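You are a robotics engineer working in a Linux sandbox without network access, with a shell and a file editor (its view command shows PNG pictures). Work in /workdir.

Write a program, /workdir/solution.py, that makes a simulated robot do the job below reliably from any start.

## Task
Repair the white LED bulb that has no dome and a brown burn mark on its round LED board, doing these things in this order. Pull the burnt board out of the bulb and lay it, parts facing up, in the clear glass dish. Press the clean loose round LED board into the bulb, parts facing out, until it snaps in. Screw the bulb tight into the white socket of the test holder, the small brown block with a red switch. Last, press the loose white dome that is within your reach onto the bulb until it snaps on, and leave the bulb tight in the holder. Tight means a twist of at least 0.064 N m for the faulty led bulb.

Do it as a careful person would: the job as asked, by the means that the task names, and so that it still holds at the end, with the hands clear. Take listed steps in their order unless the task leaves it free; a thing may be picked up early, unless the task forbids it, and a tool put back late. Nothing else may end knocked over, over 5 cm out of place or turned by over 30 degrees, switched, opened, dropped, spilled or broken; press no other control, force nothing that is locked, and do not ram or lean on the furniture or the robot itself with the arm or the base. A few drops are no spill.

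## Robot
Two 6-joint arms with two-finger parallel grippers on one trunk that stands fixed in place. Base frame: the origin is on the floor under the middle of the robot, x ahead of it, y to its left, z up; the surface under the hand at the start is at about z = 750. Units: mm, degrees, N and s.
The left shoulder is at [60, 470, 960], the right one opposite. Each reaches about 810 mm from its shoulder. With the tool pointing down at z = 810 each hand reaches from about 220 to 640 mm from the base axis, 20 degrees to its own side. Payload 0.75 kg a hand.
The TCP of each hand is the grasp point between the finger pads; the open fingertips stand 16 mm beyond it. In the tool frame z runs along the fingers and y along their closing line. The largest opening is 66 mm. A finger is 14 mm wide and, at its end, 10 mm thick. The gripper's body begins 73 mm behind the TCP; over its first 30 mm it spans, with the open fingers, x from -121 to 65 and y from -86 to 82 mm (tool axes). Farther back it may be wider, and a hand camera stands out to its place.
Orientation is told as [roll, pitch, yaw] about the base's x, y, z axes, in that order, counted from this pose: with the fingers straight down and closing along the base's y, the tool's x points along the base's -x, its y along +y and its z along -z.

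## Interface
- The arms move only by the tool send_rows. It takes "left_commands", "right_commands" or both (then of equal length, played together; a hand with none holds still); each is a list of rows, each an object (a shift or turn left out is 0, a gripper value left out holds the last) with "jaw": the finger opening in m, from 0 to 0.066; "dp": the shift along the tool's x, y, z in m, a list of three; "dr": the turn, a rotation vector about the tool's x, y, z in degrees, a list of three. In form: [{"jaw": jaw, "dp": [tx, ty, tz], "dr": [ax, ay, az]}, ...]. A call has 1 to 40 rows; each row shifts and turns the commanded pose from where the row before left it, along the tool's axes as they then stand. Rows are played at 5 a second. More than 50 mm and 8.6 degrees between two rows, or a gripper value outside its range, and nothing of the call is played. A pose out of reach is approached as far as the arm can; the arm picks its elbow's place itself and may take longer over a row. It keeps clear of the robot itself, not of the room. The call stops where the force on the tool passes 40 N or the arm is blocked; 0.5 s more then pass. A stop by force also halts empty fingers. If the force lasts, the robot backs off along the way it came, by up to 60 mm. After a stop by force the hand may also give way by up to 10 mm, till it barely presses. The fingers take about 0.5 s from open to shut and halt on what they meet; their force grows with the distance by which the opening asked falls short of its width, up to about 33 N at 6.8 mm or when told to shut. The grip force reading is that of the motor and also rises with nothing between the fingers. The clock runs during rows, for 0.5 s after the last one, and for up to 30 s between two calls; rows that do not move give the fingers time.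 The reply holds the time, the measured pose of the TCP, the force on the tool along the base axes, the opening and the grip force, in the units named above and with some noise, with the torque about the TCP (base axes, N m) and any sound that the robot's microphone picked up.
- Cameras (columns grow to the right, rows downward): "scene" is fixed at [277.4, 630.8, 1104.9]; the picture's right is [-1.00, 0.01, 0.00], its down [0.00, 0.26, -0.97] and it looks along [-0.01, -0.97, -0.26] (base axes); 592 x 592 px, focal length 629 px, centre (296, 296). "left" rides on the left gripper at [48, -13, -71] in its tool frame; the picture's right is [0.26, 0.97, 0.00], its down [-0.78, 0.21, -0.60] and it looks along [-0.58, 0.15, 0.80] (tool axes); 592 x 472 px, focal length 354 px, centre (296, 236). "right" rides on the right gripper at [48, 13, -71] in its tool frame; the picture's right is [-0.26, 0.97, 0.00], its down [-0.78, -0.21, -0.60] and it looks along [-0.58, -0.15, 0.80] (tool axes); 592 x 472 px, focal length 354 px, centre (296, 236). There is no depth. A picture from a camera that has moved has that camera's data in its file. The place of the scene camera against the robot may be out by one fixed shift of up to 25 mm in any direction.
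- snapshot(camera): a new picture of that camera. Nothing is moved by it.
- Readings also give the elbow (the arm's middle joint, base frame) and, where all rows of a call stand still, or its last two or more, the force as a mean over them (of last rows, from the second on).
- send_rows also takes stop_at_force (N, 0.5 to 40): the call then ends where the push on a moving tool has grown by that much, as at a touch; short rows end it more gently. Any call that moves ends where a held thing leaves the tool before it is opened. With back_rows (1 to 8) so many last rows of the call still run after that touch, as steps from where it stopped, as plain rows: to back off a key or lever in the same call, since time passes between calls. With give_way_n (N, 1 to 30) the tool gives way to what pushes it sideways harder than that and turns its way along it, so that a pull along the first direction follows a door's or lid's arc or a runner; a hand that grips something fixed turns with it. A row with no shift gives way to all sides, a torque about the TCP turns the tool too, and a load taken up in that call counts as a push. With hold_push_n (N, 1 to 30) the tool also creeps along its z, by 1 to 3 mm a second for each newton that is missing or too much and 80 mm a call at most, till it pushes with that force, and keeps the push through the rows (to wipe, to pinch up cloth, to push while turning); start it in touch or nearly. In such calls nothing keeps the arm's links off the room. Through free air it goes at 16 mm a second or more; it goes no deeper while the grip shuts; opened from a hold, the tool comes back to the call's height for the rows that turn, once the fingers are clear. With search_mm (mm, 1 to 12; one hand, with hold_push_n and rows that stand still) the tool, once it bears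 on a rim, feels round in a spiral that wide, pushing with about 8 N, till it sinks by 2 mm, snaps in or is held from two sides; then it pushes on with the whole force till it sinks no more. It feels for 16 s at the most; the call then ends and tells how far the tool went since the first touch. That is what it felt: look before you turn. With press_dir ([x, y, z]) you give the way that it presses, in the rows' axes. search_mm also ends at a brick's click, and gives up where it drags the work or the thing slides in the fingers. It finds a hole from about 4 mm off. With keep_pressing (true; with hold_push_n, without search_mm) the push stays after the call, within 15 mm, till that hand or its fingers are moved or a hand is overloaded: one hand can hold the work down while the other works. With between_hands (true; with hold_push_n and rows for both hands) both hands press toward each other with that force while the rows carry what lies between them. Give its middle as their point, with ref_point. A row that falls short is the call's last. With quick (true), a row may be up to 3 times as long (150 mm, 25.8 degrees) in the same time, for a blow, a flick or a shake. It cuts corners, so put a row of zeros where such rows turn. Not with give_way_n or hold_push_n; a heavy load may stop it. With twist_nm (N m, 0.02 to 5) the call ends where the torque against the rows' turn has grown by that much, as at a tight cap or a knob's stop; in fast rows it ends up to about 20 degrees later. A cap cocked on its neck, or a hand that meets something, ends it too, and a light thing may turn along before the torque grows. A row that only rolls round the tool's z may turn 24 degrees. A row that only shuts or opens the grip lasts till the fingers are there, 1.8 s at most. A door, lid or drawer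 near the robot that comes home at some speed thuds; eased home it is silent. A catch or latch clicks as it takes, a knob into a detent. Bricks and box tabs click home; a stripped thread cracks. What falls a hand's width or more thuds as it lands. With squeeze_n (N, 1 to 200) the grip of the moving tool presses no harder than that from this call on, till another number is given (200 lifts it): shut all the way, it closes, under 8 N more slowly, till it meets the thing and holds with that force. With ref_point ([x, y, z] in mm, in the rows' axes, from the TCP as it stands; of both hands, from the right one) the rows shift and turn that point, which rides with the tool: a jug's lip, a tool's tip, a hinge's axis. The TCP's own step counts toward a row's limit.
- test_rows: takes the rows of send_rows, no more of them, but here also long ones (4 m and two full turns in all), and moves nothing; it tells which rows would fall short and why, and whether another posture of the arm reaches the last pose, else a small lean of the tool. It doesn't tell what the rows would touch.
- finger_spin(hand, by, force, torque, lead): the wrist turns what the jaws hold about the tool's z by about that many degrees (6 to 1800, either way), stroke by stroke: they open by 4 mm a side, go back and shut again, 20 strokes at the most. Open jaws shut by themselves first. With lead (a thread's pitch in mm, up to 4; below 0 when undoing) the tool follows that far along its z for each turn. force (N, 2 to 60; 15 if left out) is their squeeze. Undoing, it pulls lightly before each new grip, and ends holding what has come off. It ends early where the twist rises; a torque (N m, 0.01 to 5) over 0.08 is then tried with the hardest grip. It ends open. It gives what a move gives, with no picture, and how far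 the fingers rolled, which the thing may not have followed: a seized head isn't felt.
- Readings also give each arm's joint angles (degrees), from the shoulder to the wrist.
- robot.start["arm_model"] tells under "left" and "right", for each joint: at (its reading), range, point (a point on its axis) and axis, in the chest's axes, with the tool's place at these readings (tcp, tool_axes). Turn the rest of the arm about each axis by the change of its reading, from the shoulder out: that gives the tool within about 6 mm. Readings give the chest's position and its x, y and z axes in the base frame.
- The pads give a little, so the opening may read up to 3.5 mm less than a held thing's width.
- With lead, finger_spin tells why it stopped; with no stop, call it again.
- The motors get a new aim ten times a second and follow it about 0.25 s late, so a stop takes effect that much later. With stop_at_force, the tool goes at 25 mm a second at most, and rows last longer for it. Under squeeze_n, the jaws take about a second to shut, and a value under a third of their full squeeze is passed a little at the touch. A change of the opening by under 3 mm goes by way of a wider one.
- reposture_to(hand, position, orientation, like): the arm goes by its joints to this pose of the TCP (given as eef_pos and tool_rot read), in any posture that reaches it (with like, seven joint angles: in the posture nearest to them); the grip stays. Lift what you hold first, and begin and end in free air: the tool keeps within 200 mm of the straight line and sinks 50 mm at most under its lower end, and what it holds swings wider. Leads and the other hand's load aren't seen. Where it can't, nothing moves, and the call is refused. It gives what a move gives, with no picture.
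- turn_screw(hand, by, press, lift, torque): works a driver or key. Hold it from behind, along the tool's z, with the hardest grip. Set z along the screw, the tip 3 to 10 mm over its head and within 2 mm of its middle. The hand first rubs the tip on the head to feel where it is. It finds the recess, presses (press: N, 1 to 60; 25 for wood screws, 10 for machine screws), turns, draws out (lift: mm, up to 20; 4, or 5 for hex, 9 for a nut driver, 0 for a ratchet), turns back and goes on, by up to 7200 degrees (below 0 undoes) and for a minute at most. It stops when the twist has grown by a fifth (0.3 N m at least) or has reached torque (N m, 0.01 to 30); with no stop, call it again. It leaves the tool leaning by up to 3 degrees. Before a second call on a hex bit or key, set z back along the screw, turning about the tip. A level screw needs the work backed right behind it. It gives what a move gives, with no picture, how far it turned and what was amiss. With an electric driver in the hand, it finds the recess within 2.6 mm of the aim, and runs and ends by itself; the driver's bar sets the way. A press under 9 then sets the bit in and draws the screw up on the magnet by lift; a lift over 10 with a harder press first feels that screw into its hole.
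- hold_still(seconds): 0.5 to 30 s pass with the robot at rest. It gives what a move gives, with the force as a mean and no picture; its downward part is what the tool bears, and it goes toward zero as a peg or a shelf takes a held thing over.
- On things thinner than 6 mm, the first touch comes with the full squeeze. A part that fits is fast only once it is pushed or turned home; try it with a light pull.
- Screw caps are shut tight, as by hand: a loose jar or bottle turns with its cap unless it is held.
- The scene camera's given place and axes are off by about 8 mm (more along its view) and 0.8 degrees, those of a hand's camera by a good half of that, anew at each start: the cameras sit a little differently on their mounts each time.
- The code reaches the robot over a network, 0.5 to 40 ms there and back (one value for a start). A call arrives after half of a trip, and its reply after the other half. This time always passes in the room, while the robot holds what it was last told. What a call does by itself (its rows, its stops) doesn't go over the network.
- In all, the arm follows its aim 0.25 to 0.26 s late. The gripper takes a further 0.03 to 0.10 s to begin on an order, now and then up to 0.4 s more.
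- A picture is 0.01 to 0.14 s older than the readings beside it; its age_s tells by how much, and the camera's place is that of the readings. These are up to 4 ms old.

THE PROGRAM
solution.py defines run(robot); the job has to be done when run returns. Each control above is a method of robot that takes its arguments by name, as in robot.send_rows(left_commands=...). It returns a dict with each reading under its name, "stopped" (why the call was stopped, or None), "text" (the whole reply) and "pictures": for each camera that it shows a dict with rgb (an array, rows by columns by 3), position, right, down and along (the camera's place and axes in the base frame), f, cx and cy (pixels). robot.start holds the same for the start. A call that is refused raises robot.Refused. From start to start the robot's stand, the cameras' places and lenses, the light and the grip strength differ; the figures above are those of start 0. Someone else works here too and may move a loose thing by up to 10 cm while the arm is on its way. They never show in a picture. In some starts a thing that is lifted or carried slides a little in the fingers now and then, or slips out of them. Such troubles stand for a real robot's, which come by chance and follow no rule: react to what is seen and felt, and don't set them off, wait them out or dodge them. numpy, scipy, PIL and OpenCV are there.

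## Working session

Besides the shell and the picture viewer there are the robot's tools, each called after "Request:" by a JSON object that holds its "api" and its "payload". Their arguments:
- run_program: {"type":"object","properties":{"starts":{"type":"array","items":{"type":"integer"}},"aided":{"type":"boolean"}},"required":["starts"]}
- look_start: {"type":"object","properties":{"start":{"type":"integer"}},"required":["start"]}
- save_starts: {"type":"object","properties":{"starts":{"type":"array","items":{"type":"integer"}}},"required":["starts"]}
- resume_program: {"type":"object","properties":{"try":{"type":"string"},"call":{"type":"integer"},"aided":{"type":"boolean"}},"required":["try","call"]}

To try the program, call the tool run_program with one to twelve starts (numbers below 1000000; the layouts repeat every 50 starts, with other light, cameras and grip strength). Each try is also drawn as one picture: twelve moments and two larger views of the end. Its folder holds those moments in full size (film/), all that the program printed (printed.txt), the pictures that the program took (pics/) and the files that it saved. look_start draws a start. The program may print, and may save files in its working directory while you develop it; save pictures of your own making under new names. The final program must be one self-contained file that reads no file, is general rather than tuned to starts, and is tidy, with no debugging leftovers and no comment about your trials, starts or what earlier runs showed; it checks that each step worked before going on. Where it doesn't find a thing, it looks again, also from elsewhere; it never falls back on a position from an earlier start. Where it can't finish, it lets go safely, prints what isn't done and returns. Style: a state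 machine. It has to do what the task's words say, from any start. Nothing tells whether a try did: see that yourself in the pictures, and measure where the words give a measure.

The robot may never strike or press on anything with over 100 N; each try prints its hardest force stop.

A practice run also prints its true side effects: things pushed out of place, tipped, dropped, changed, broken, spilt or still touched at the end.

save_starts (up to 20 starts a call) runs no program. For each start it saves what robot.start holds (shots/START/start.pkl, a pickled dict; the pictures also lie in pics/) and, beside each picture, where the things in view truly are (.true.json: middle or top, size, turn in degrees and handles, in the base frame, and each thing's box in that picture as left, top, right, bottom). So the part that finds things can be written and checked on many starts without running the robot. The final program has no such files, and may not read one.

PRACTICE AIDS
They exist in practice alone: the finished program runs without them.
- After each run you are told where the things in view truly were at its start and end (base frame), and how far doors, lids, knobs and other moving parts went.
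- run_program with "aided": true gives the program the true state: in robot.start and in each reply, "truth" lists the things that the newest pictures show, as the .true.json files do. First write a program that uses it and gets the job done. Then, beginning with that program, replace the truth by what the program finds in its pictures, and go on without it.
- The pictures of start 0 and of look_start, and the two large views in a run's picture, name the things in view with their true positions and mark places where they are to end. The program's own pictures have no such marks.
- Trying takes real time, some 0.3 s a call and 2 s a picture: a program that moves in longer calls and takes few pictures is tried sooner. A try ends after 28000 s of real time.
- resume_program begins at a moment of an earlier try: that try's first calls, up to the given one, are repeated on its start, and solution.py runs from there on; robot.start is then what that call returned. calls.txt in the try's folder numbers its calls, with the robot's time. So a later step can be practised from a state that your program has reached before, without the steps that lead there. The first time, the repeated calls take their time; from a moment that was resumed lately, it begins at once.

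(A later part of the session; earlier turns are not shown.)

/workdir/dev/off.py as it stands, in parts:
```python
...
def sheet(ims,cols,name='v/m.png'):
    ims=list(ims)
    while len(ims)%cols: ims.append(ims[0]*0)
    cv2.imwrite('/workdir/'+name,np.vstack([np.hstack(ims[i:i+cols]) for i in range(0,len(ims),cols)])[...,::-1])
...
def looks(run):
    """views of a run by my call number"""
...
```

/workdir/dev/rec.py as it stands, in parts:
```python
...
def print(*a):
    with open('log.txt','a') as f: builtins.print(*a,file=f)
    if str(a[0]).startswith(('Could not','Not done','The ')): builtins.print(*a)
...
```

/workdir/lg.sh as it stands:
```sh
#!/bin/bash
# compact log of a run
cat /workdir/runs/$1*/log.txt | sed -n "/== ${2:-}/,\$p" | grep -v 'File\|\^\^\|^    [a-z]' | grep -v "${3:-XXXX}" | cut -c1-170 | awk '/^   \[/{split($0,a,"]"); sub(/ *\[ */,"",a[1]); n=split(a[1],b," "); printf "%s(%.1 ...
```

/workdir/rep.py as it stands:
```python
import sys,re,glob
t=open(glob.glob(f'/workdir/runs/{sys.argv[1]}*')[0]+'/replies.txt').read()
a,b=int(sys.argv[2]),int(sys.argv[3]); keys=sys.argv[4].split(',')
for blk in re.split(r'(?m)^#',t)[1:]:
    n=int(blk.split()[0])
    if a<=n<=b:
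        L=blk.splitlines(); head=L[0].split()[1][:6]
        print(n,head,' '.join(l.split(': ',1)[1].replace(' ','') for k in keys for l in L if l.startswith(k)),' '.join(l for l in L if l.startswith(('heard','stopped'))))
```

Request:
{"api": "run_program", "payload": {"starts": [19,22], "aided": true}}

```text
start 19: the program ran to its end; ended at 168 s after 160 calls; force stops 0; side effects: bulb is still touched; picture: runs/049_start19/film.png
truly, at the start (base frame, mm): faulty led bulb middle [420.0, 0.0, 786.0], turned -90.0 degrees; faulty led board middle [420.0, 0.0, 827.0], turned -90.0 degrees; glass dish middle [420.0, -200.0, 763.0], turned -90.0 degrees; bulb test holder middle [597.0, 170.0, 775.0], turned -90.0 degrees; bulb diffuser middle [410.0, 120.0, 768.0], turned -90.0 degrees; new led board middle [400.0, -100.0, 757.0], turned -90.0 degrees; bulb test switch middle [596.0, 136.0, 778.0], turned to -12.0 degrees (shut -12.0, open 12.0); black crocodile clip middle [573.0, -89.0, 754.0], turned 176.0 degrees; green hook clip middle [589.0, -45.0, 753.0], turned 99.0 degrees; yellow hook clip middle [601.0, -43.0, 753.0], turned 96.0 degrees; bulb test holder cord middle [591.0, 279.0, 767.0]; red hook clip middle [615.0, -54.0, 753.0], turned 103.0 degrees; usb lead socket middle [627.0, -26.0, 754.0], turned 95.0 degrees; red lead plug middle [637.0, -55.0, 754.0], turned 104.0 degrees; hot air wand middle [674.0, 210.0, 780.0], turned 90.0 degrees; bulb test holder plug middle [615.0, 352.0, 781.0], turned 0.0 degrees
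truly, at the end (base frame, mm): faulty led bulb middle [423.0, -1.0, 790.0], turned -90.0 degrees; faulty led board middle [422.0, -198.0, 761.0], turned -90.0 degrees; glass dish middle [420.0, -200.0, 763.0], turned -90.0 degrees; bulb test holder middle [597.0, 170.0, 775.0], turned -90.0 degrees; new led board middle [400.0, -100.0, 757.0], turned -90.0 degrees; bulb diffuser middle [410.0, 120.0, 768.0], turned -90.0 degrees; green hook clip middle [589.0, -45.0, 753.0], turned 99.0 degrees; black crocodile clip middle [573.0, -89.0, 754.0], turned 176.0 degrees; yellow hook clip middle [601.0, -43.0, 753.0], turned 96.0 degrees; usb lead socket middle [627.0, -26.0, 754.0], turned 95.0 degrees; red hook clip middle [615.0, -54.0, 753.0], turned 103.0 degrees; bulb test switch middle [596.0, 136.0, 778.0], turned to -12.0 degrees (shut -12.0, open 12.0); green hook clip lead middle [671.0, -200.0, 752.0]; yellow hook clip lead middle [675.0, -197.0, 752.0]; hot air hose middle [736.0, -41.0, 765.0]; hot air wand middle [674.0, 210.0, 780.0], turned 90.0 degrees
truly, parts that move: bulb test switch turns from -12 (shut) to 12 (open) degrees: -12 at the start, -12 to -12 on the way, -12 at the end
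Could not pick up the clean board: the bulb does not stand upright in the hand.
Could not pick up the clean board: the bulb does not stand upright in the hand.
Could not pick up the clean board: the bulb does not stand upright in the hand.
Could not pick up the clean board: the bulb does not stand upright in the hand.
Not done: press the clean board into the bulb.
Not done: set the bulb in the socket.
Not done: screw the bulb tight.
Not done: press the dome onto the bulb.
sounds ['pop'] reseats 0

start 22: the program ran to its end; ended at 347 s after 318 calls; force stops 0; side effects: none; picture: runs/049_start22/film.png
truly, at the start (base frame, mm): faulty led bulb middle [370.0, 50.0, 786.0], turned -90.0 degrees; faulty led board middle [370.0, 50.0, 827.0], turned -90.0 degrees; glass dish middle [370.0, -150.0, 763.0], turned -90.0 degrees; bulb test holder middle [547.0, 219.0, 775.0], turned -90.0 degrees; bulb diffuser middle [360.0, 170.0, 768.0], turned -90.0 degrees; new led board middle [350.0, -50.0, 757.0], turned -90.0 degrees; bulb test switch middle [546.0, 186.0, 778.0], turned to -12.0 degrees (shut -12.0, open 12.0); bulb test holder cord middle [541.0, 329.0, 767.0]; bulb test holder plug middle [565.0, 402.0, 781.0], turned 0.0 degrees; hot air wand middle [624.0, 260.0, 780.0], turned 90.0 degrees; black crocodile clip middle [523.0, -39.0, 754.0], turned 176.0 degrees; green hook clip middle [539.0, 5.0, 753.0], turned 99.0 degrees; yellow hook clip middle [551.0, 7.0, 753.0], turned 96.0 degrees; usb lead socket middle [577.0, 24.0, 754.0], turned 95.0 degrees; red hook clip middle [565.0, -4.0, 753.0], turned 103.0 degrees
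truly, at the end (base frame, mm): faulty led bulb middle [547.0, 250.0, 812.0], turned 110.0 degrees; faulty led board middle [371.0, -148.0, 761.0], turned -88.0 degrees; glass dish middle [370.0, -150.0, 763.0], turned -90.0 degrees; bulb test holder middle [547.0, 219.0, 775.0], turned -90.0 degrees; bulb diffuser middle [547.0, 250.0, 868.0], turned -90.0 degrees; bulb test holder cord middle [541.0, 329.0, 767.0]; bulb test holder plug middle [565.0, 402.0, 781.0], turned 0.0 degrees; driver chip middle [533.0, -470.0, 751.0], turned -50.0 degrees; red probe lead middle [555.0, -488.0, 753.0]; red tester clip middle [584.0, -348.0, 755.0], turned -98.0 degrees; bulb test switch middle [546.0, 186.0, 778.0], turned to -12.0 degrees (shut -12.0, open 12.0); black probe lead middle [596.0, -381.0, 754.0]; red probe plug middle [595.0, -376.0, 754.0], turned -98.0 degrees; tweezers middle [529.0, -578.0, 755.0], turned 76.0 degrees; tweezer leaf middle [531.0, -591.0, 754.0], turned to -0.0 degrees (shut 0.0, open 4.0); black tester clip middle [596.0, -291.0, 755.0], turned -56.0 degrees
truly, parts that move: bulb test switch turns from -12 (shut) to 12 (open) degrees: -12 at the start, -12 to -12 on the way, -12 at the end; white cupboard door turns from 0 (shut) to 100 (open) degrees: 0 at the start, 0 to 0 on the way, 0 at the end; tweezer leaf turns from 0 (shut) to 4 (open) degrees: -0 at the start, -0 to -0 on the way, -0 at the end
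sounds ['pop', 'snap', 'snap'] reseats 0
```

```bash
cd /workdir && ./lg.sh 049_start19 HOLD_BULB 'choose\|descend' | head -12;  ./lg.sh 049_start22 PRESS_BOARD 'choose\|descend'; python3 rep.py 049_start19 84 108 left_eef,left_tool_rot,right_eef,right_ft,right_width | cut -c1-130; cat > t.py <<'E'
exec(open('dev/off.py').read())
V=looks('049_start19'); ks=[k for k in V if k>75]; print(ks)
sheet([V[k].rgb[:330,100:500].copy() for k in ks[:9]],3)
E
python3 t.py
```

```text
== HOLD_BULB call 70 t=81.9
  bulb [416.8   3.1 822.5] [0.2 0.3] sup 0.79 free [ 0. -0.  0.] [0.2 0.3] before [-0.  0.] faubulb=[421.0, 0.0, 787.0] t0 y-90.0
== PULL_BOARD call 91 t=101.1
  load [ 0.5 -0.3  1.3] [ 0.4  0.1 -0.3] w 6.8 sup 0.73
== LAY_BOARD call 106 t=113.7
  load [ 0.   0.  -0.1] [ 0.1 -0.1  0.1] w 6.8 sup 0.84
5.1(1.6) 4.9(1.2) 2.8(0.4) 1.2(1.0) 1.3(1.5) 1.3(1.4) 1.3(1.4) 1.2(1.3) 
== PICK_CLEAN call 130 t=137.2
  bulb [416.8   3.  823. ] [-1.   1.5] sup 0.28 free [ 0.5 -1.3  2.3] [-1.7 -0.3] before [0.1 0.3] faubulb=[423.0, -1.0, 790.0] t2 y-90.0
Could not pick up the clean board: the bulb does not stand upright in the hand.
== RECOVER call 133 t=139.9
== PICK_CLEAN2 call 138 t=145.9
== PRESS_BOARD call 144 t=153.5
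  load [ 0.   0.1 -0. ] [0. 0. 0.] w 7.0 sup 0.89
10.7(1.3) 8.4(0.9) 7.3(1.0) 4.1(2.4) 4.1(2.1) 4.3(1.4) 4.1(0.9) 4.2(0.6) 4.4(0.7) 3.1(0.1) 1.4(0.2) 
  bulb [369.2  49.6 824.1] [-0.2 -0.7] sup 0.88 free [ 0.  -0.1  0.1] [ 0.1 -0.7] before [-0.  -0.5] faubulb=[371.0, 50.0, 788.0] t1 y-90.0
== SET_BULB call 169 t=177.5
28.3(0.8) 24.3(0.2) 22.1(0.1) 20.2(0.5) 18.4(0.2) 16.9(0.6) 14.9(0.2) 13.9(1.3) 12.(0.3) 10.3(0.1) 7.2(0.6) 4.7(1.5) 1.6(0.4) -0.2(0.4) -0.4(0.4) 
  depth 0.390112819333126 faubulb=[547.0, 250.0, 818.0] t0 y-69.0
== SCREW_BULB call 192 t=201.6
  in socket [-0.  -0.1 -0.3] [0.  0.1] faubulb=[547.0, 250.0, 818.0] t0 y-69.0
stroke: the bulb turned 106 degrees, twist 0.00 N m -176.0
stroke: the bulb turned 108 degrees, twist 0.00 N m 76.0
stroke: the bulb turned 111 degrees, twist 0.00 N m -32.0
stroke: the bulb turned 100 degrees, twist 0.00 N m -135.0
stroke: the bulb turned 103 degrees, twist 0.00 N m 122.0
stroke: the bulb turned 11 degrees, twist 0.24 N m 110.0
stroke: the bulb turned -0 degrees, twist 0.16 N m 110.0
  tight [ 0.  -0.3 -5.6] faubulb=[547.0, 250.0, 812.0] t0 y110.0
== PICK_DOME call 275 t=301.7
  load [ 0.6 -0.1 -0.9] [-0. -0. -0.] w 55.9 sup 0.81
== PRESS_DOME call 295 t=320.4
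  load [-0.  -0.1 -0. ] [-0. -0. -0.] w 55.9 sup 0.65
16.8(0.6) 13.9(1.1) 12.(0.7) 7.8(1.9) 7.7(1.0) 6.7(0.6) 6.4(0.4) 5.4(0.5) 3.1(0.9) 1.2(1.0) -0.4(0.3) 
  dome [0.5 0.3 0.8] 0.78
sounds ['pop', 'snap', 'snap'] reseats 0
84 send_r [414.8,4.8,795.9] [-0.4,-68.0,-65.2] [433.1,-31.0,880.9] [-14.5,-11.4,0.5] 66.2 
85 send_r [415.4,4.2,798.5] [-0.7,-68.8,-65.0] [433.1,-30.9,880.9] [-12.9,-12.0,0.0] 66.2 
86 send_r [416.1,4.5,798.6] [-0.8,-68.8,-64.8] [433.2,-30.9,880.9] [-10.4,-8.4,1.0] 66.2 
87 snapsh  
88 send_r [416.6,4.5,798.8] [-0.7,-68.8,-64.8] [433.3,-30.7,880.9] [-8.4,-7.7,0.8] 66.2 
89 send_r [416.7,4.4,798.9] [-0.7,-68.8,-64.9] [433.3,-30.6,880.8] [-7.5,-6.9,1.3] 66.2 
90 send_r [416.8,4.3,799.0] [-0.6,-68.8,-64.9] [433.3,-30.6,880.8] [-8.7,-7.1,0.9] 66.2 
91 snapsh  
92 send_r [417.0,4.1,799.3] [-0.6,-68.8,-64.9] [414.0,-8.2,860.0] [3.6,1.6,5.5] 24.3 
93 send_r [417.1,4.0,799.3] [-0.6,-68.9,-65.0] [413.3,-7.8,859.5] [7.1,7.5,-1.3] 24.3 
94 send_r [417.2,3.8,799.4] [-0.5,-68.9,-65.0] [412.5,-8.5,857.3] [9.0,9.1,1.3] 24.3 
95 send_r [417.2,3.7,799.5] [-0.5,-68.9,-65.0] [411.5,-9.3,853.6] [8.4,7.1,2.0] 24.3 
96 send_r [417.3,3.6,799.6] [-0.5,-68.9,-65.0] [411.0,-9.8,850.6] [6.5,6.5,1.9] 24.3 
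97 send_r [417.4,3.6,799.6] [-0.5,-68.9,-65.0] [411.6,-9.1,845.7] [-14.6,-13.6,1.8] 24.3 
98 send_r [417.4,3.5,799.7] [-0.5,-68.9,-65.0] [411.4,-9.3,843.5] [-7.5,-6.3,4.2] 24.3 
99 send_r [417.5,3.5,799.7] [-0.3,-68.9,-65.2] [411.3,-9.2,842.7] [-8.5,-7.1,4.8] 24.4 
100 send_r [417.6,3.6,799.6] [-0.2,-68.9,-65.3] [411.4,-9.2,842.6] [-8.0,-8.5,5.3] 24.4 
101 send_r [418.0,4.3,799.2] [0.0,-68.8,-65.5] [412.1,-8.8,842.0] [-12.6,-12.0,5.2] 24.2 
102 send_r [418.4,4.9,798.4] [-0.4,-68.6,-65.0] [413.4,-8.5,843.0] [-11.1,-9.8,6.4] 7.1 
103 send_r [417.4,4.1,798.4] [-0.4,-68.6,-65.0] [412.6,-8.9,844.4] [0.5,0.1,-7.8] 6.6 heard: pop
104 send_r [417.5,4.0,798.6] [-0.3,-68.7,-65.1] [412.8,-8.4,875.7] [-0.4,0.4,-8.6] 6.8 
105 send_r [417.5,3.9,798.7] [-0.3,-68.7,-65.2] [412.7,-8.2,876.5] [2.5,2.3,-7.7] 6.8 
106 snapsh  
107 send_r [417.5,3.8,798.8] [-0.3,-68.8,-65.2] [412.5,-207.1,842.2] [2.7,0.9,5.7] 6.8 
108 send_r [417.6,3.8,798.9] [-0.3,-68.8,-65.2] [412.4,-207.2,841.8] [1.5,0.8,5.1] 6.8 
[80, 87, 91, 106, 109, 115, 130, 133, 142, 151, 160]
```

View /workdir/v/m.png

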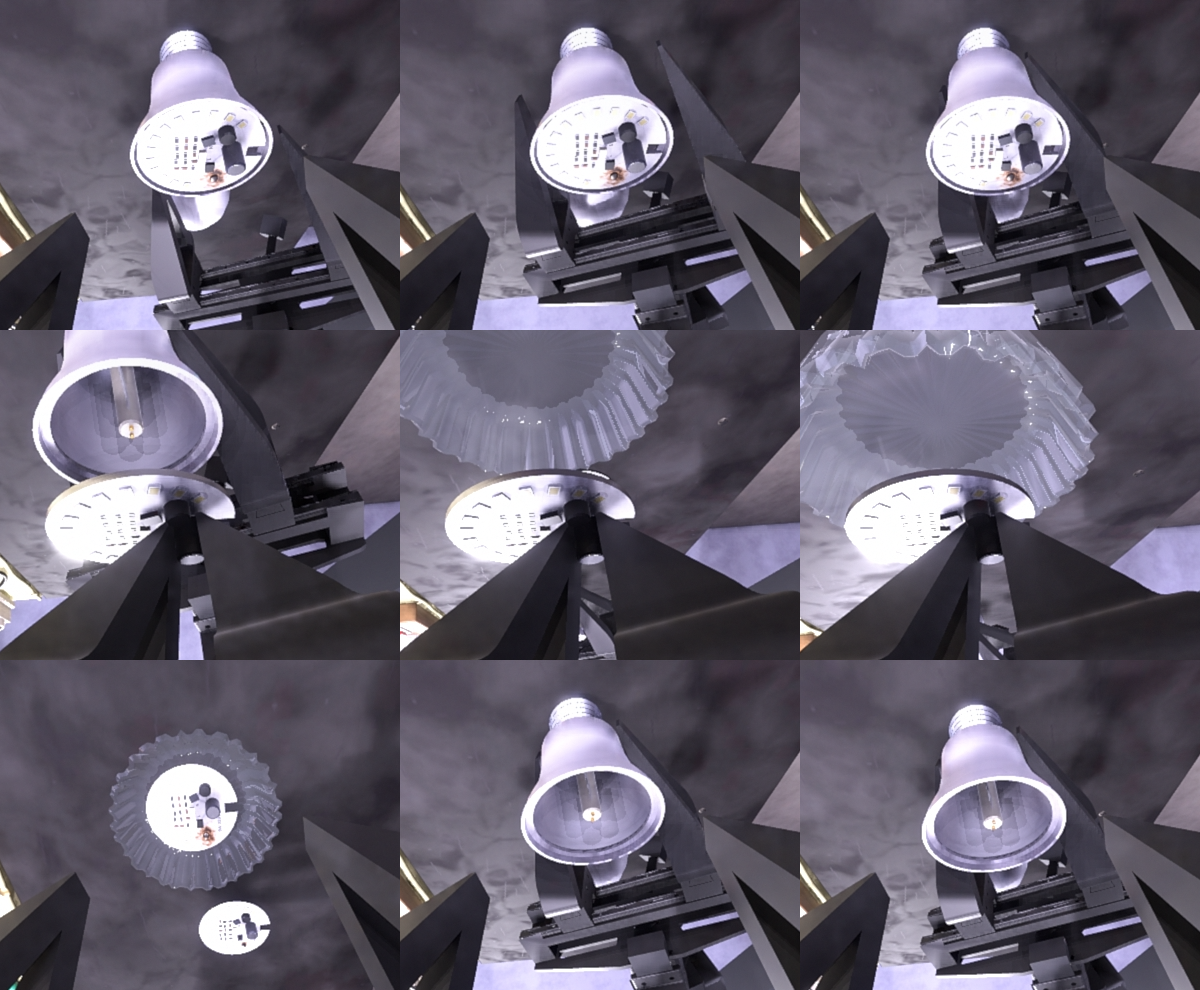

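```bash
cd /workdir; wc -l src/*.py; cat mk.sh; cat dev/main.py; cat src/a_geometry.py src/b_arm.py
```

```text
  100 src/a_geometry.py
  313 src/b_arm.py
  182 src/c_calibration.py
  322 src/d_vision.py
  134 src/e_space.py
  576 src/f_job.py
 1627 total
#!/bin/bash
echo "$1 $2" > /workdir/dev/resume.txt
cat /workdir/src/[a-f]_*.py /workdir/dev/rec.py /workdir/dev/hooks.py /workdir/dev/main.py $3 > /workdir/solution.py
python3 -m pyflakes /workdir/solution.py 2>/dev/null || python3 -m py_compile /workdir/solution.py
[ -n "$1" ] && grep -h "== $2 " /workdir/runs/$1*/log.txt /workdir/runs/$1*/printed.txt 2>/dev/null
true
import traceback
experiment=None
_T0=Trouble.__init__
def run(robot):
    robot=Recorder(robot)
    res=open('/workdir/dev/resume.txt').read().split()
    if res:
        job,state=restore(robot,res[0],res[1]); state=State[state]; job.rig.readings=robot.start
    else: job,state=Job(robot),State.CALIBRATE
    seen=Counter()
    try:
      if experiment: return experiment(job,robot)
      while state is not State.DONE:
        seen[state]+=1; name=state.name+(str(seen[state]) if seen[state]>1 else '')
        print(f"== {name} call {robot.n} t={job.rig.readings['clock']}")
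        sv=job.survey
        if state.name not in('FIND_PARTS',): job.survey=[]
        save(robot,name,(job,state.name),quiet=True); job.survey=sv
        state=job.step(state)
    finally:
        say('sounds',[s[7:] for s in job.rig.sounds],'reseats',seen[State.RESEAT_BULB]); dump_looks(); pickle.dump(_moves,open('moves.pkl','wb'))
from collections import Counter
from contextlib import suppress
from dataclasses import dataclass, field
from enum import Enum
from itertools import product

import cv2
import numpy as np
from scipy import ndimage
from scipy.spatial.transform import Rotation

# ---------------------------------------------------------------------------
# Geometry (mm; radians unless a name or a call says degrees)
# ---------------------------------------------------------------------------
EX, EY, UP = np.eye(3)
TOOL_DOWN = np.diag([-1.0, 1.0, -1.0])
rad, deg, norm = np.radians, np.degrees, np.linalg.norm


class Trouble(Exception):
    """A step did not work; the state machine decides how to go on."""


class Stopped(Trouble):
    """The robot ended a move early."""


def turn(vector):
    return cv2.Rodrigues(np.asarray(vector, float))[0]


def turn_vector(matrix):
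    return Rotation.from_matrix(matrix).as_rotvec()


def skew(v):
    return np.cross(np.eye(3), np.asarray(v)[..., None, :])


def unit(v):
    return v / norm(v, axis=-1, keepdims=True)


def wrap(angle):
    return (angle + np.pi) % (2 * np.pi) - np.pi


def heading(angle):
    return np.stack([np.cos(angle), np.sin(angle), np.zeros_like(angle)], -1)


def circle(count):
    return heading(np.arange(count) * 2 * np.pi / count)


def bearing(v):
    return np.arctan2(v[1], v[0])


def tool_axes(camera_side, lean=0.0):
    """Fingers down, the hand's camera toward a bearing, the wrist leaning to that side (degrees)."""
    return turn(UP * rad(camera_side + 180)) @ turn(-EY * rad(lean)) @ TOOL_DOWN


@dataclass
class Pose:
    p: np.ndarray
    R: np.ndarray = field(default_factory=lambda: np.eye(3))

    def __matmul__(self, other):
        return Pose(self.p + self.R @ other.p, self.R @ other.R)

    def inverse(self):
        return Pose(-self.R.T @ self.p, self.R.T)

    def place(self, points):
        return np.asarray(points, float) @ self.R.T + self.p

    def shifted(self, shift):
        return Pose(self.p + shift, self.R)

    def spun(self, degrees):
        """Turned about its own z."""
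        return Pose(self.p, self.R @ turn(UP * rad(degrees)))

    def toward(self, other, part):
        swing = turn_vector(other.R @ self.R.T)
        return Pose(self.p + part * (other.p - self.p), turn(part * swing) @ self.R)

    def gap(self, other):
        """Distance in mm and angle in degrees to another pose."""
        return norm(other.p - self.p), deg(norm(turn_vector(other.R @ self.R.T)))

    @property
    def tilt(self):
        return deg(np.arccos(np.clip(self.R[2, 2], -1, 1)))

    @property
    def yaw(self):
        return deg(bearing(self.R[:, 0]))


# ---------------------------------------------------------------------------
# Arms
# ---------------------------------------------------------------------------
JAW_OPEN = 66.0
FINGERTIP = np.array([3.45, 0.0, 16.0])
JOINT_LOW = rad([-170, -85, 8, -170, -100, -170])
JOINT_HIGH = rad([170, 79, 160, 170, 123, 170])
# A joint sags and sticks within a band round its aim; the second rows are added at full reach.
SAG = rad([[0, -0.2, -0.4, 0, 0, 0], [0, -1.45, 0, 0, 0, 0]])
STICKING = rad([[0.11, 0.45, 0.33, 0.18, 0.22, 0.18], [0, 0.7, 0, 0, 0, 0]])
LEAST_STEP = rad([0.03, 0.05, 0.08, 0.08, 0.08, 0.2])
POSE_NOISE, JOINT_NOISE = np.r_[[0.08] * 3, rad([0.04] * 3)], rad(0.035)
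ROW_MM, ROW_DEG, ROWS_PER_CALL = 48.0, 8.2, 40


class Chain:
    """Kinematics of one arm: waist, shoulder, elbow and a roll-pitch-roll wrist."""

    def __init__(self, start, hand):
        model = start["arm_model"][hand]
        points = np.array(model["point"])
        self.shoulder = points[1] + start["chest position"]
        self.upper = norm(points[3] - points[1])
        self.fore = norm(points[5] - points[3])
        self.hand = norm(model["tcp"] - points[5])
        self.mirror = np.sign(model["axis"][0][2])
        self.signs = np.where([1, 0, 0, 1, 0, 1], self.mirror, 1)
        crank = np.arctan2(norm((points[3] - points[1])[:2]), (points[3] - points[1])[2]) - rad(model["at"][1])
        self.zero = np.array([0, crank, -crank, 0, 0, 0])

    def frames(self, q):
        """The tool's pose, and a point and the direction of each joint's axis."""
        waist = turn(UP * q[0])
        elbow = self.shoulder + self.upper * waist @ [np.sin(q[1]), 0, np.cos(q[1])]
        fore = waist @ turn(EY * (q[1] + q[2]))
        wrist = elbow + self.fore * fore[:, 2]
        rolled = fore @ turn(UP * q[3])
        tool = rolled @ turn(EY * q[4]) @ turn(UP * q[5])
        points = np.array([self.shoulder, self.shoulder, elbow, wrist, wrist, wrist])
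        axes = np.array([UP, waist[:, 1], waist[:, 1], fore[:, 2], rolled[:, 1], tool[:, 2]])
        return Pose(wrist + self.hand * tool[:, 2], tool), points, axes

    def forward(self, q):
        return self.frames(q)[0]

    def outreach(self, q):
        """How far the wrist stands out from the shoulder, as a share of the most."""
        return (self.upper * np.sin(q[1]) + self.fore * np.sin(q[1] + q[2])) / (self.upper + self.fore)

    def jacobian(self, q, point):
        _, points, axes = self.frames(q)
        return np.vstack([np.cross(axes, point - points).T, axes.T])

    def inverse(self, pose, near):
        """Joint angles for a pose, with the wrist posture that is nearest to `near`."""
        reach = pose.p - self.hand * pose.R[:, 2] - self.shoulder
        cosine = (reach @ reach - self.upper ** 2 - self.fore ** 2) / (2 * self.upper * self.fore)
        elbow = np.arccos(np.clip(cosine, -1, 1))
        shoulder = np.arctan2(norm(reach[:2]), reach[2]) - np.arctan2(
            self.fore * np.sin(elbow), self.upper + self.fore * np.cos(elbow))
        waist = bearing(reach)
        rest = (turn(UP * waist) @ turn(EY * (shoulder + elbow))).T @ pose.R
        roll, pitch = bearing(rest[:, 2]), np.arccos(np.clip(rest[2, 2], -1, 1))
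        if abs(wrap(roll - near[3])) > np.pi / 2:
            roll, pitch = wrap(roll + np.pi), -pitch
        spin = bearing((turn(UP * roll) @ turn(EY * pitch)).T @ rest[:, 0])
        return np.array([waist, shoulder, elbow, roll, pitch, spin])


def damped_step(slope, miss, usual):
    """The least-squares step, held back where it would be larger than usual."""
    slope = slope * usual
    return usual * np.linalg.solve(slope.T @ slope + np.eye(slope.shape[1]), slope.T @ miss)


def within_limits(q):
    return bool(np.all(q >= JOINT_LOW) and np.all(q <= JOINT_HIGH))


@dataclass
class View:
    """A picture with the pose of its camera (x right, y down, z along)."""
    rgb: np.ndarray
    f: float
    centre: np.ndarray
    camera: Pose
    arm: "Arm" = None
    joints: np.ndarray = None
    width: float = JAW_OPEN
    cover: np.ndarray = None
    light: np.ndarray = None

    def project(self, points):
        local = (np.asarray(points, float) - self.camera.p) @ self.camera.R
        return self.centre - 0.5 + self.f * local[..., :2] / np.maximum(local[..., 2:], 1.0)

    def rays(self, pixels):
        flat = (np.asarray(pixels, float) + 0.5 - self.centre) / self.f
        return unit(np.concatenate([flat, np.ones_like(flat[..., :1])], -1) @ self.camera.R.T)


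def make_view(picture):
    axes = np.array([picture["right"], picture["down"], picture["along"]]).T
    camera = Pose(np.array(picture["position"], float), Rotation.from_matrix(axes).as_matrix())
    return View(np.asarray(picture["rgb"]), picture["f"], np.array([picture["cx"], picture["cy"]]), camera)


class Rig:
    """The robot, its latest readings and all that it has heard."""

    def __init__(self, robot):
        self.robot = robot
        self.readings = robot.start
        self.sounds = []

    def call(self, control, **arguments):
        try:
            self.readings = getattr(self.robot, control)(**arguments)
        except self.robot.Refused as refusal:
            raise Trouble(f"{control} was refused: {refusal}") from None
        self.sounds += [line for line in self.readings["text"].splitlines() if line.startswith("heard")]
        return self.readings

    def heard(self, sound, since):
        return any(sound in line for line in self.sounds[since:])


class Arm:
    """One arm in calibrated coordinates: true joint angles are the readings plus `offsets`."""

    def __init__(self, rig, hand):
        self.rig, self.hand = rig, hand
        self.chain = Chain(rig.robot.start, hand)
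        self.offsets = np.zeros(6)
        self.bias = np.zeros(6)
        self.jaw = JAW_OPEN
        self.command = self.read_pose()
        camera = self.command.inverse() @ make_view(rig.robot.start["pictures"][hand]).camera
        self.mount = camera

    def reading(self, name):
        return self.rig.readings[f"{self.hand}_{name}"]

    def read_pose(self):
        axes = Rotation.from_euler("xyz", self.reading("tool_rot"), degrees=True).as_matrix()
        return Pose(np.array(self.reading("eef_pos"), float), axes @ TOOL_DOWN)

    def read_joints(self):
        """The joint angles that agree best with the readings of the joints and of the pose."""
        told = rad(np.delete(self.reading("joint angles"), 2)) * self.chain.signs + self.chain.zero
        pose, modelled = self.read_pose(), self.chain.forward(told)
        miss = np.r_[pose.p - modelled.p, turn_vector(pose.R @ modelled.R.T)] / POSE_NOISE
        return told + damped_step(self.chain.jacobian(told, pose.p) / POSE_NOISE[:, None], miss, JOINT_NOISE)

    @property
    def joints(self):
        return self.read_joints() + self.offsets

    @property
    def pose(self):
        return self.chain.forward(self.joints)

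    @property
    def width(self):
        return float(self.reading("width"))

    @property
    def twist(self):
        """The torque about the fingers' axis in N m, against a clockwise turn."""
        return -float(np.dot(self.reading("moment"), self.read_pose().R[:, 2]))

    def solve(self, pose):
        """Joint angles for a true pose, or None out of reach. A level hand has its wrist bent upward."""
        q = self.chain.inverse(pose, np.zeros(6))
        if pose.tilt < 130 and q[4] > 0:
            q = self.chain.inverse(pose, q + np.pi)
        return q if within_limits(q - self.offsets) else None

    def viewpoint(self, target, axes, distance, slope):
        """The tool's pose that shows a point at (right, down) slopes from the camera's axis."""
        sight = axes @ self.mount.R @ unit(np.r_[slope, 1.0])
        return Pose(target - distance * sight - axes @ self.mount.p, axes)

    def look(self):
        view = make_view(self.rig.robot.snapshot(camera=self.hand)["pictures"][self.hand])
        view.arm, view.joints, view.width = self, self.read_joints(), self.width
        view.camera = self.pose @ self.mount
        return view

    def friction(self, q):
        """Each joint's sag and the half width of the band in which it sticks."""
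        load = [1, self.chain.outreach(q)]
        return load @ SAG, load @ STICKING

    def aim(self, q, before):
        """The readings to ask for so as to get to true joint angles against sag and friction."""
        sag, band = self.friction(q)
        lead = band * np.clip((q - before) / LEAST_STEP, -1, 1)
        return np.clip(q - self.offsets + sag + self.bias + lead, JOINT_LOW - rad(3), JOINT_HIGH + rad(2))

    def learn(self, before, wanted):
        """A joint that slid lies at the edge of its band, any other within it."""
        sag, band = self.friction(self.joints)
        lag = wrap(self.chain.inverse(self.command, self.read_joints()) - self.read_joints()) - sag
        way = np.sign(wanted - before) * (np.abs(wanted - before) > LEAST_STEP)
        slid = (self.joints - before) * way > band / 6 + rad(0.03)
        self.bias = np.where(slid, lag - band * way, np.clip(self.bias, lag - band, lag + band))

    def send(self, poses, **options):
        """Play commanded poses, one row each."""
        for first in range(0, len(poses), ROWS_PER_CALL):
            rows = []
            for pose in poses[first:first + ROWS_PER_CALL]:
                step = self.command.inverse() @ pose
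                rows.append({"jaw": self.jaw / 1000, "dp": (step.p / 1000).round(7).tolist(),
                             "dr": deg(turn_vector(step.R)).round(5).tolist()})
                self.command = pose
            self.call("send_rows", **{f"{self.hand}_commands": rows}, **options)

    def call(self, control, **arguments):
        stopped = self.rig.call(control, **arguments)["stopped"]
        if stopped:
            self.command = self.read_pose()
            raise Stopped(f"the {self.hand} hand was {stopped}")

    def follow(self, path):
        """Play a path of true joint angles."""
        poses, last = [], self.joints
        for q in path:
            before, pose = (poses or [self.command])[-1], self.chain.forward(self.aim(q, last))
            distance, angle = before.gap(pose)
            count = int(np.ceil(max(distance / ROW_MM, angle / ROW_DEG, 0.1)))
            poses += [before.toward(pose, (k + 1) / count) for k in range(count)]
            last = q
        self.send(poses)

    def straight_path(self, goals, step):
        """Joint angles along straight lines through true poses, at most `step` mm apart."""
        path = [self.joints]
        for start, goal in zip([self.pose] + goals, goals):
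            distance, angle = start.gap(goal)
            count = int(np.ceil(max(distance / step, angle / 6.0, 0.1)))
            for k in range(count):
                path.append(self.chain.inverse(start.toward(goal, (k + 1) / count), path[-1]))
        return path[1:]

    def move(self, goal, step=10.0, free=True):
        """Go straight to a true pose by `step` mm a row."""
        path = self.straight_path([goal], step)
        if not within_limits(path[-1] - self.offsets):
            raise Trouble(f"the {self.hand} hand cannot reach its goal")
        before = ([self.joints] + path)[-2]
        self.follow(path)
        if free:
            self.learn(before, path[-1])

    def swing(self, q):
        """Go by the joints to true joint angles, through free air."""
        start = self.joints
        count = int(np.ceil(max(np.abs(q - start).max() / rad(90), 0.1)))
        for k in range(count):
            before, wanted = self.joints, start + (q - start) * (k + 1) / count
            aim = self.aim(wanted, before)
            pose = self.chain.forward(aim)
            angles = Rotation.from_matrix(pose.R @ TOOL_DOWN).as_euler("xyz", degrees=True)
            like = np.insert(deg(aim - self.chain.zero) * self.chain.signs, 2, 0.0)
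            self.call("reposture_to", hand=self.hand, position=pose.p.tolist(),
                      orientation=angles.tolist(), like=like.tolist())
            self.command = pose
        self.learn(before, q)

    def nudge(self, shift, axes):
        """A small shift. The shoulder sticks the hardest, so it is left out where the other joints will do."""
        slope = self.chain.jacobian(self.joints, self.pose.p)
        by_shoulder = np.outer(slope[:3, 1], np.linalg.pinv(slope)[1, :3])
        if np.trace(by_shoulder) < 0.5:
            self.send([self.command.shifted(damped_step(np.eye(3) - by_shoulder, shift, 4.0))])
        else:
            self.move(Pose(self.pose.p + shift, axes))

    def relax(self):
        """Aim at the present posture, so that the joints do not creep."""
        self.follow([self.joints])

    def descend(self, goal, across=1.2, height=1.5):
        """Bring the fingertips to their goal by small shifts, from close by or from above it."""
        for _ in range(30):
            miss = goal.place(FINGERTIP) - self.pose.place(FINGERTIP)
            if norm(miss[:2]) < across and abs(miss[2]) < height:
                return
            self.nudge(np.clip(0.7 * miss, -4, 4), goal.R)
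        if norm(miss) > 3 + 2 * height:
            raise Trouble(f"the {self.hand} hand does not get to its goal")

    def settle(self, goal, across=1.2, height=1.5):
        """End a move through free air exactly."""
        self.relax()
        self.descend(goal, across, height)

    def roll(self, degrees, step, **options):
        """Turn clockwise about the fingers' axis."""
        count = int(np.ceil(abs(degrees) / step))
        self.send([self.command @ Pose(np.zeros(3), turn(UP * rad(degrees) * (k + 1) / count))
                   for k in range(count)], **options)

    def rest(self):
        self.send([self.command])

    def grip(self, width, squeeze=200):
        self.jaw = width
        self.send([self.command] * 2, squeeze_n=squeeze)
```

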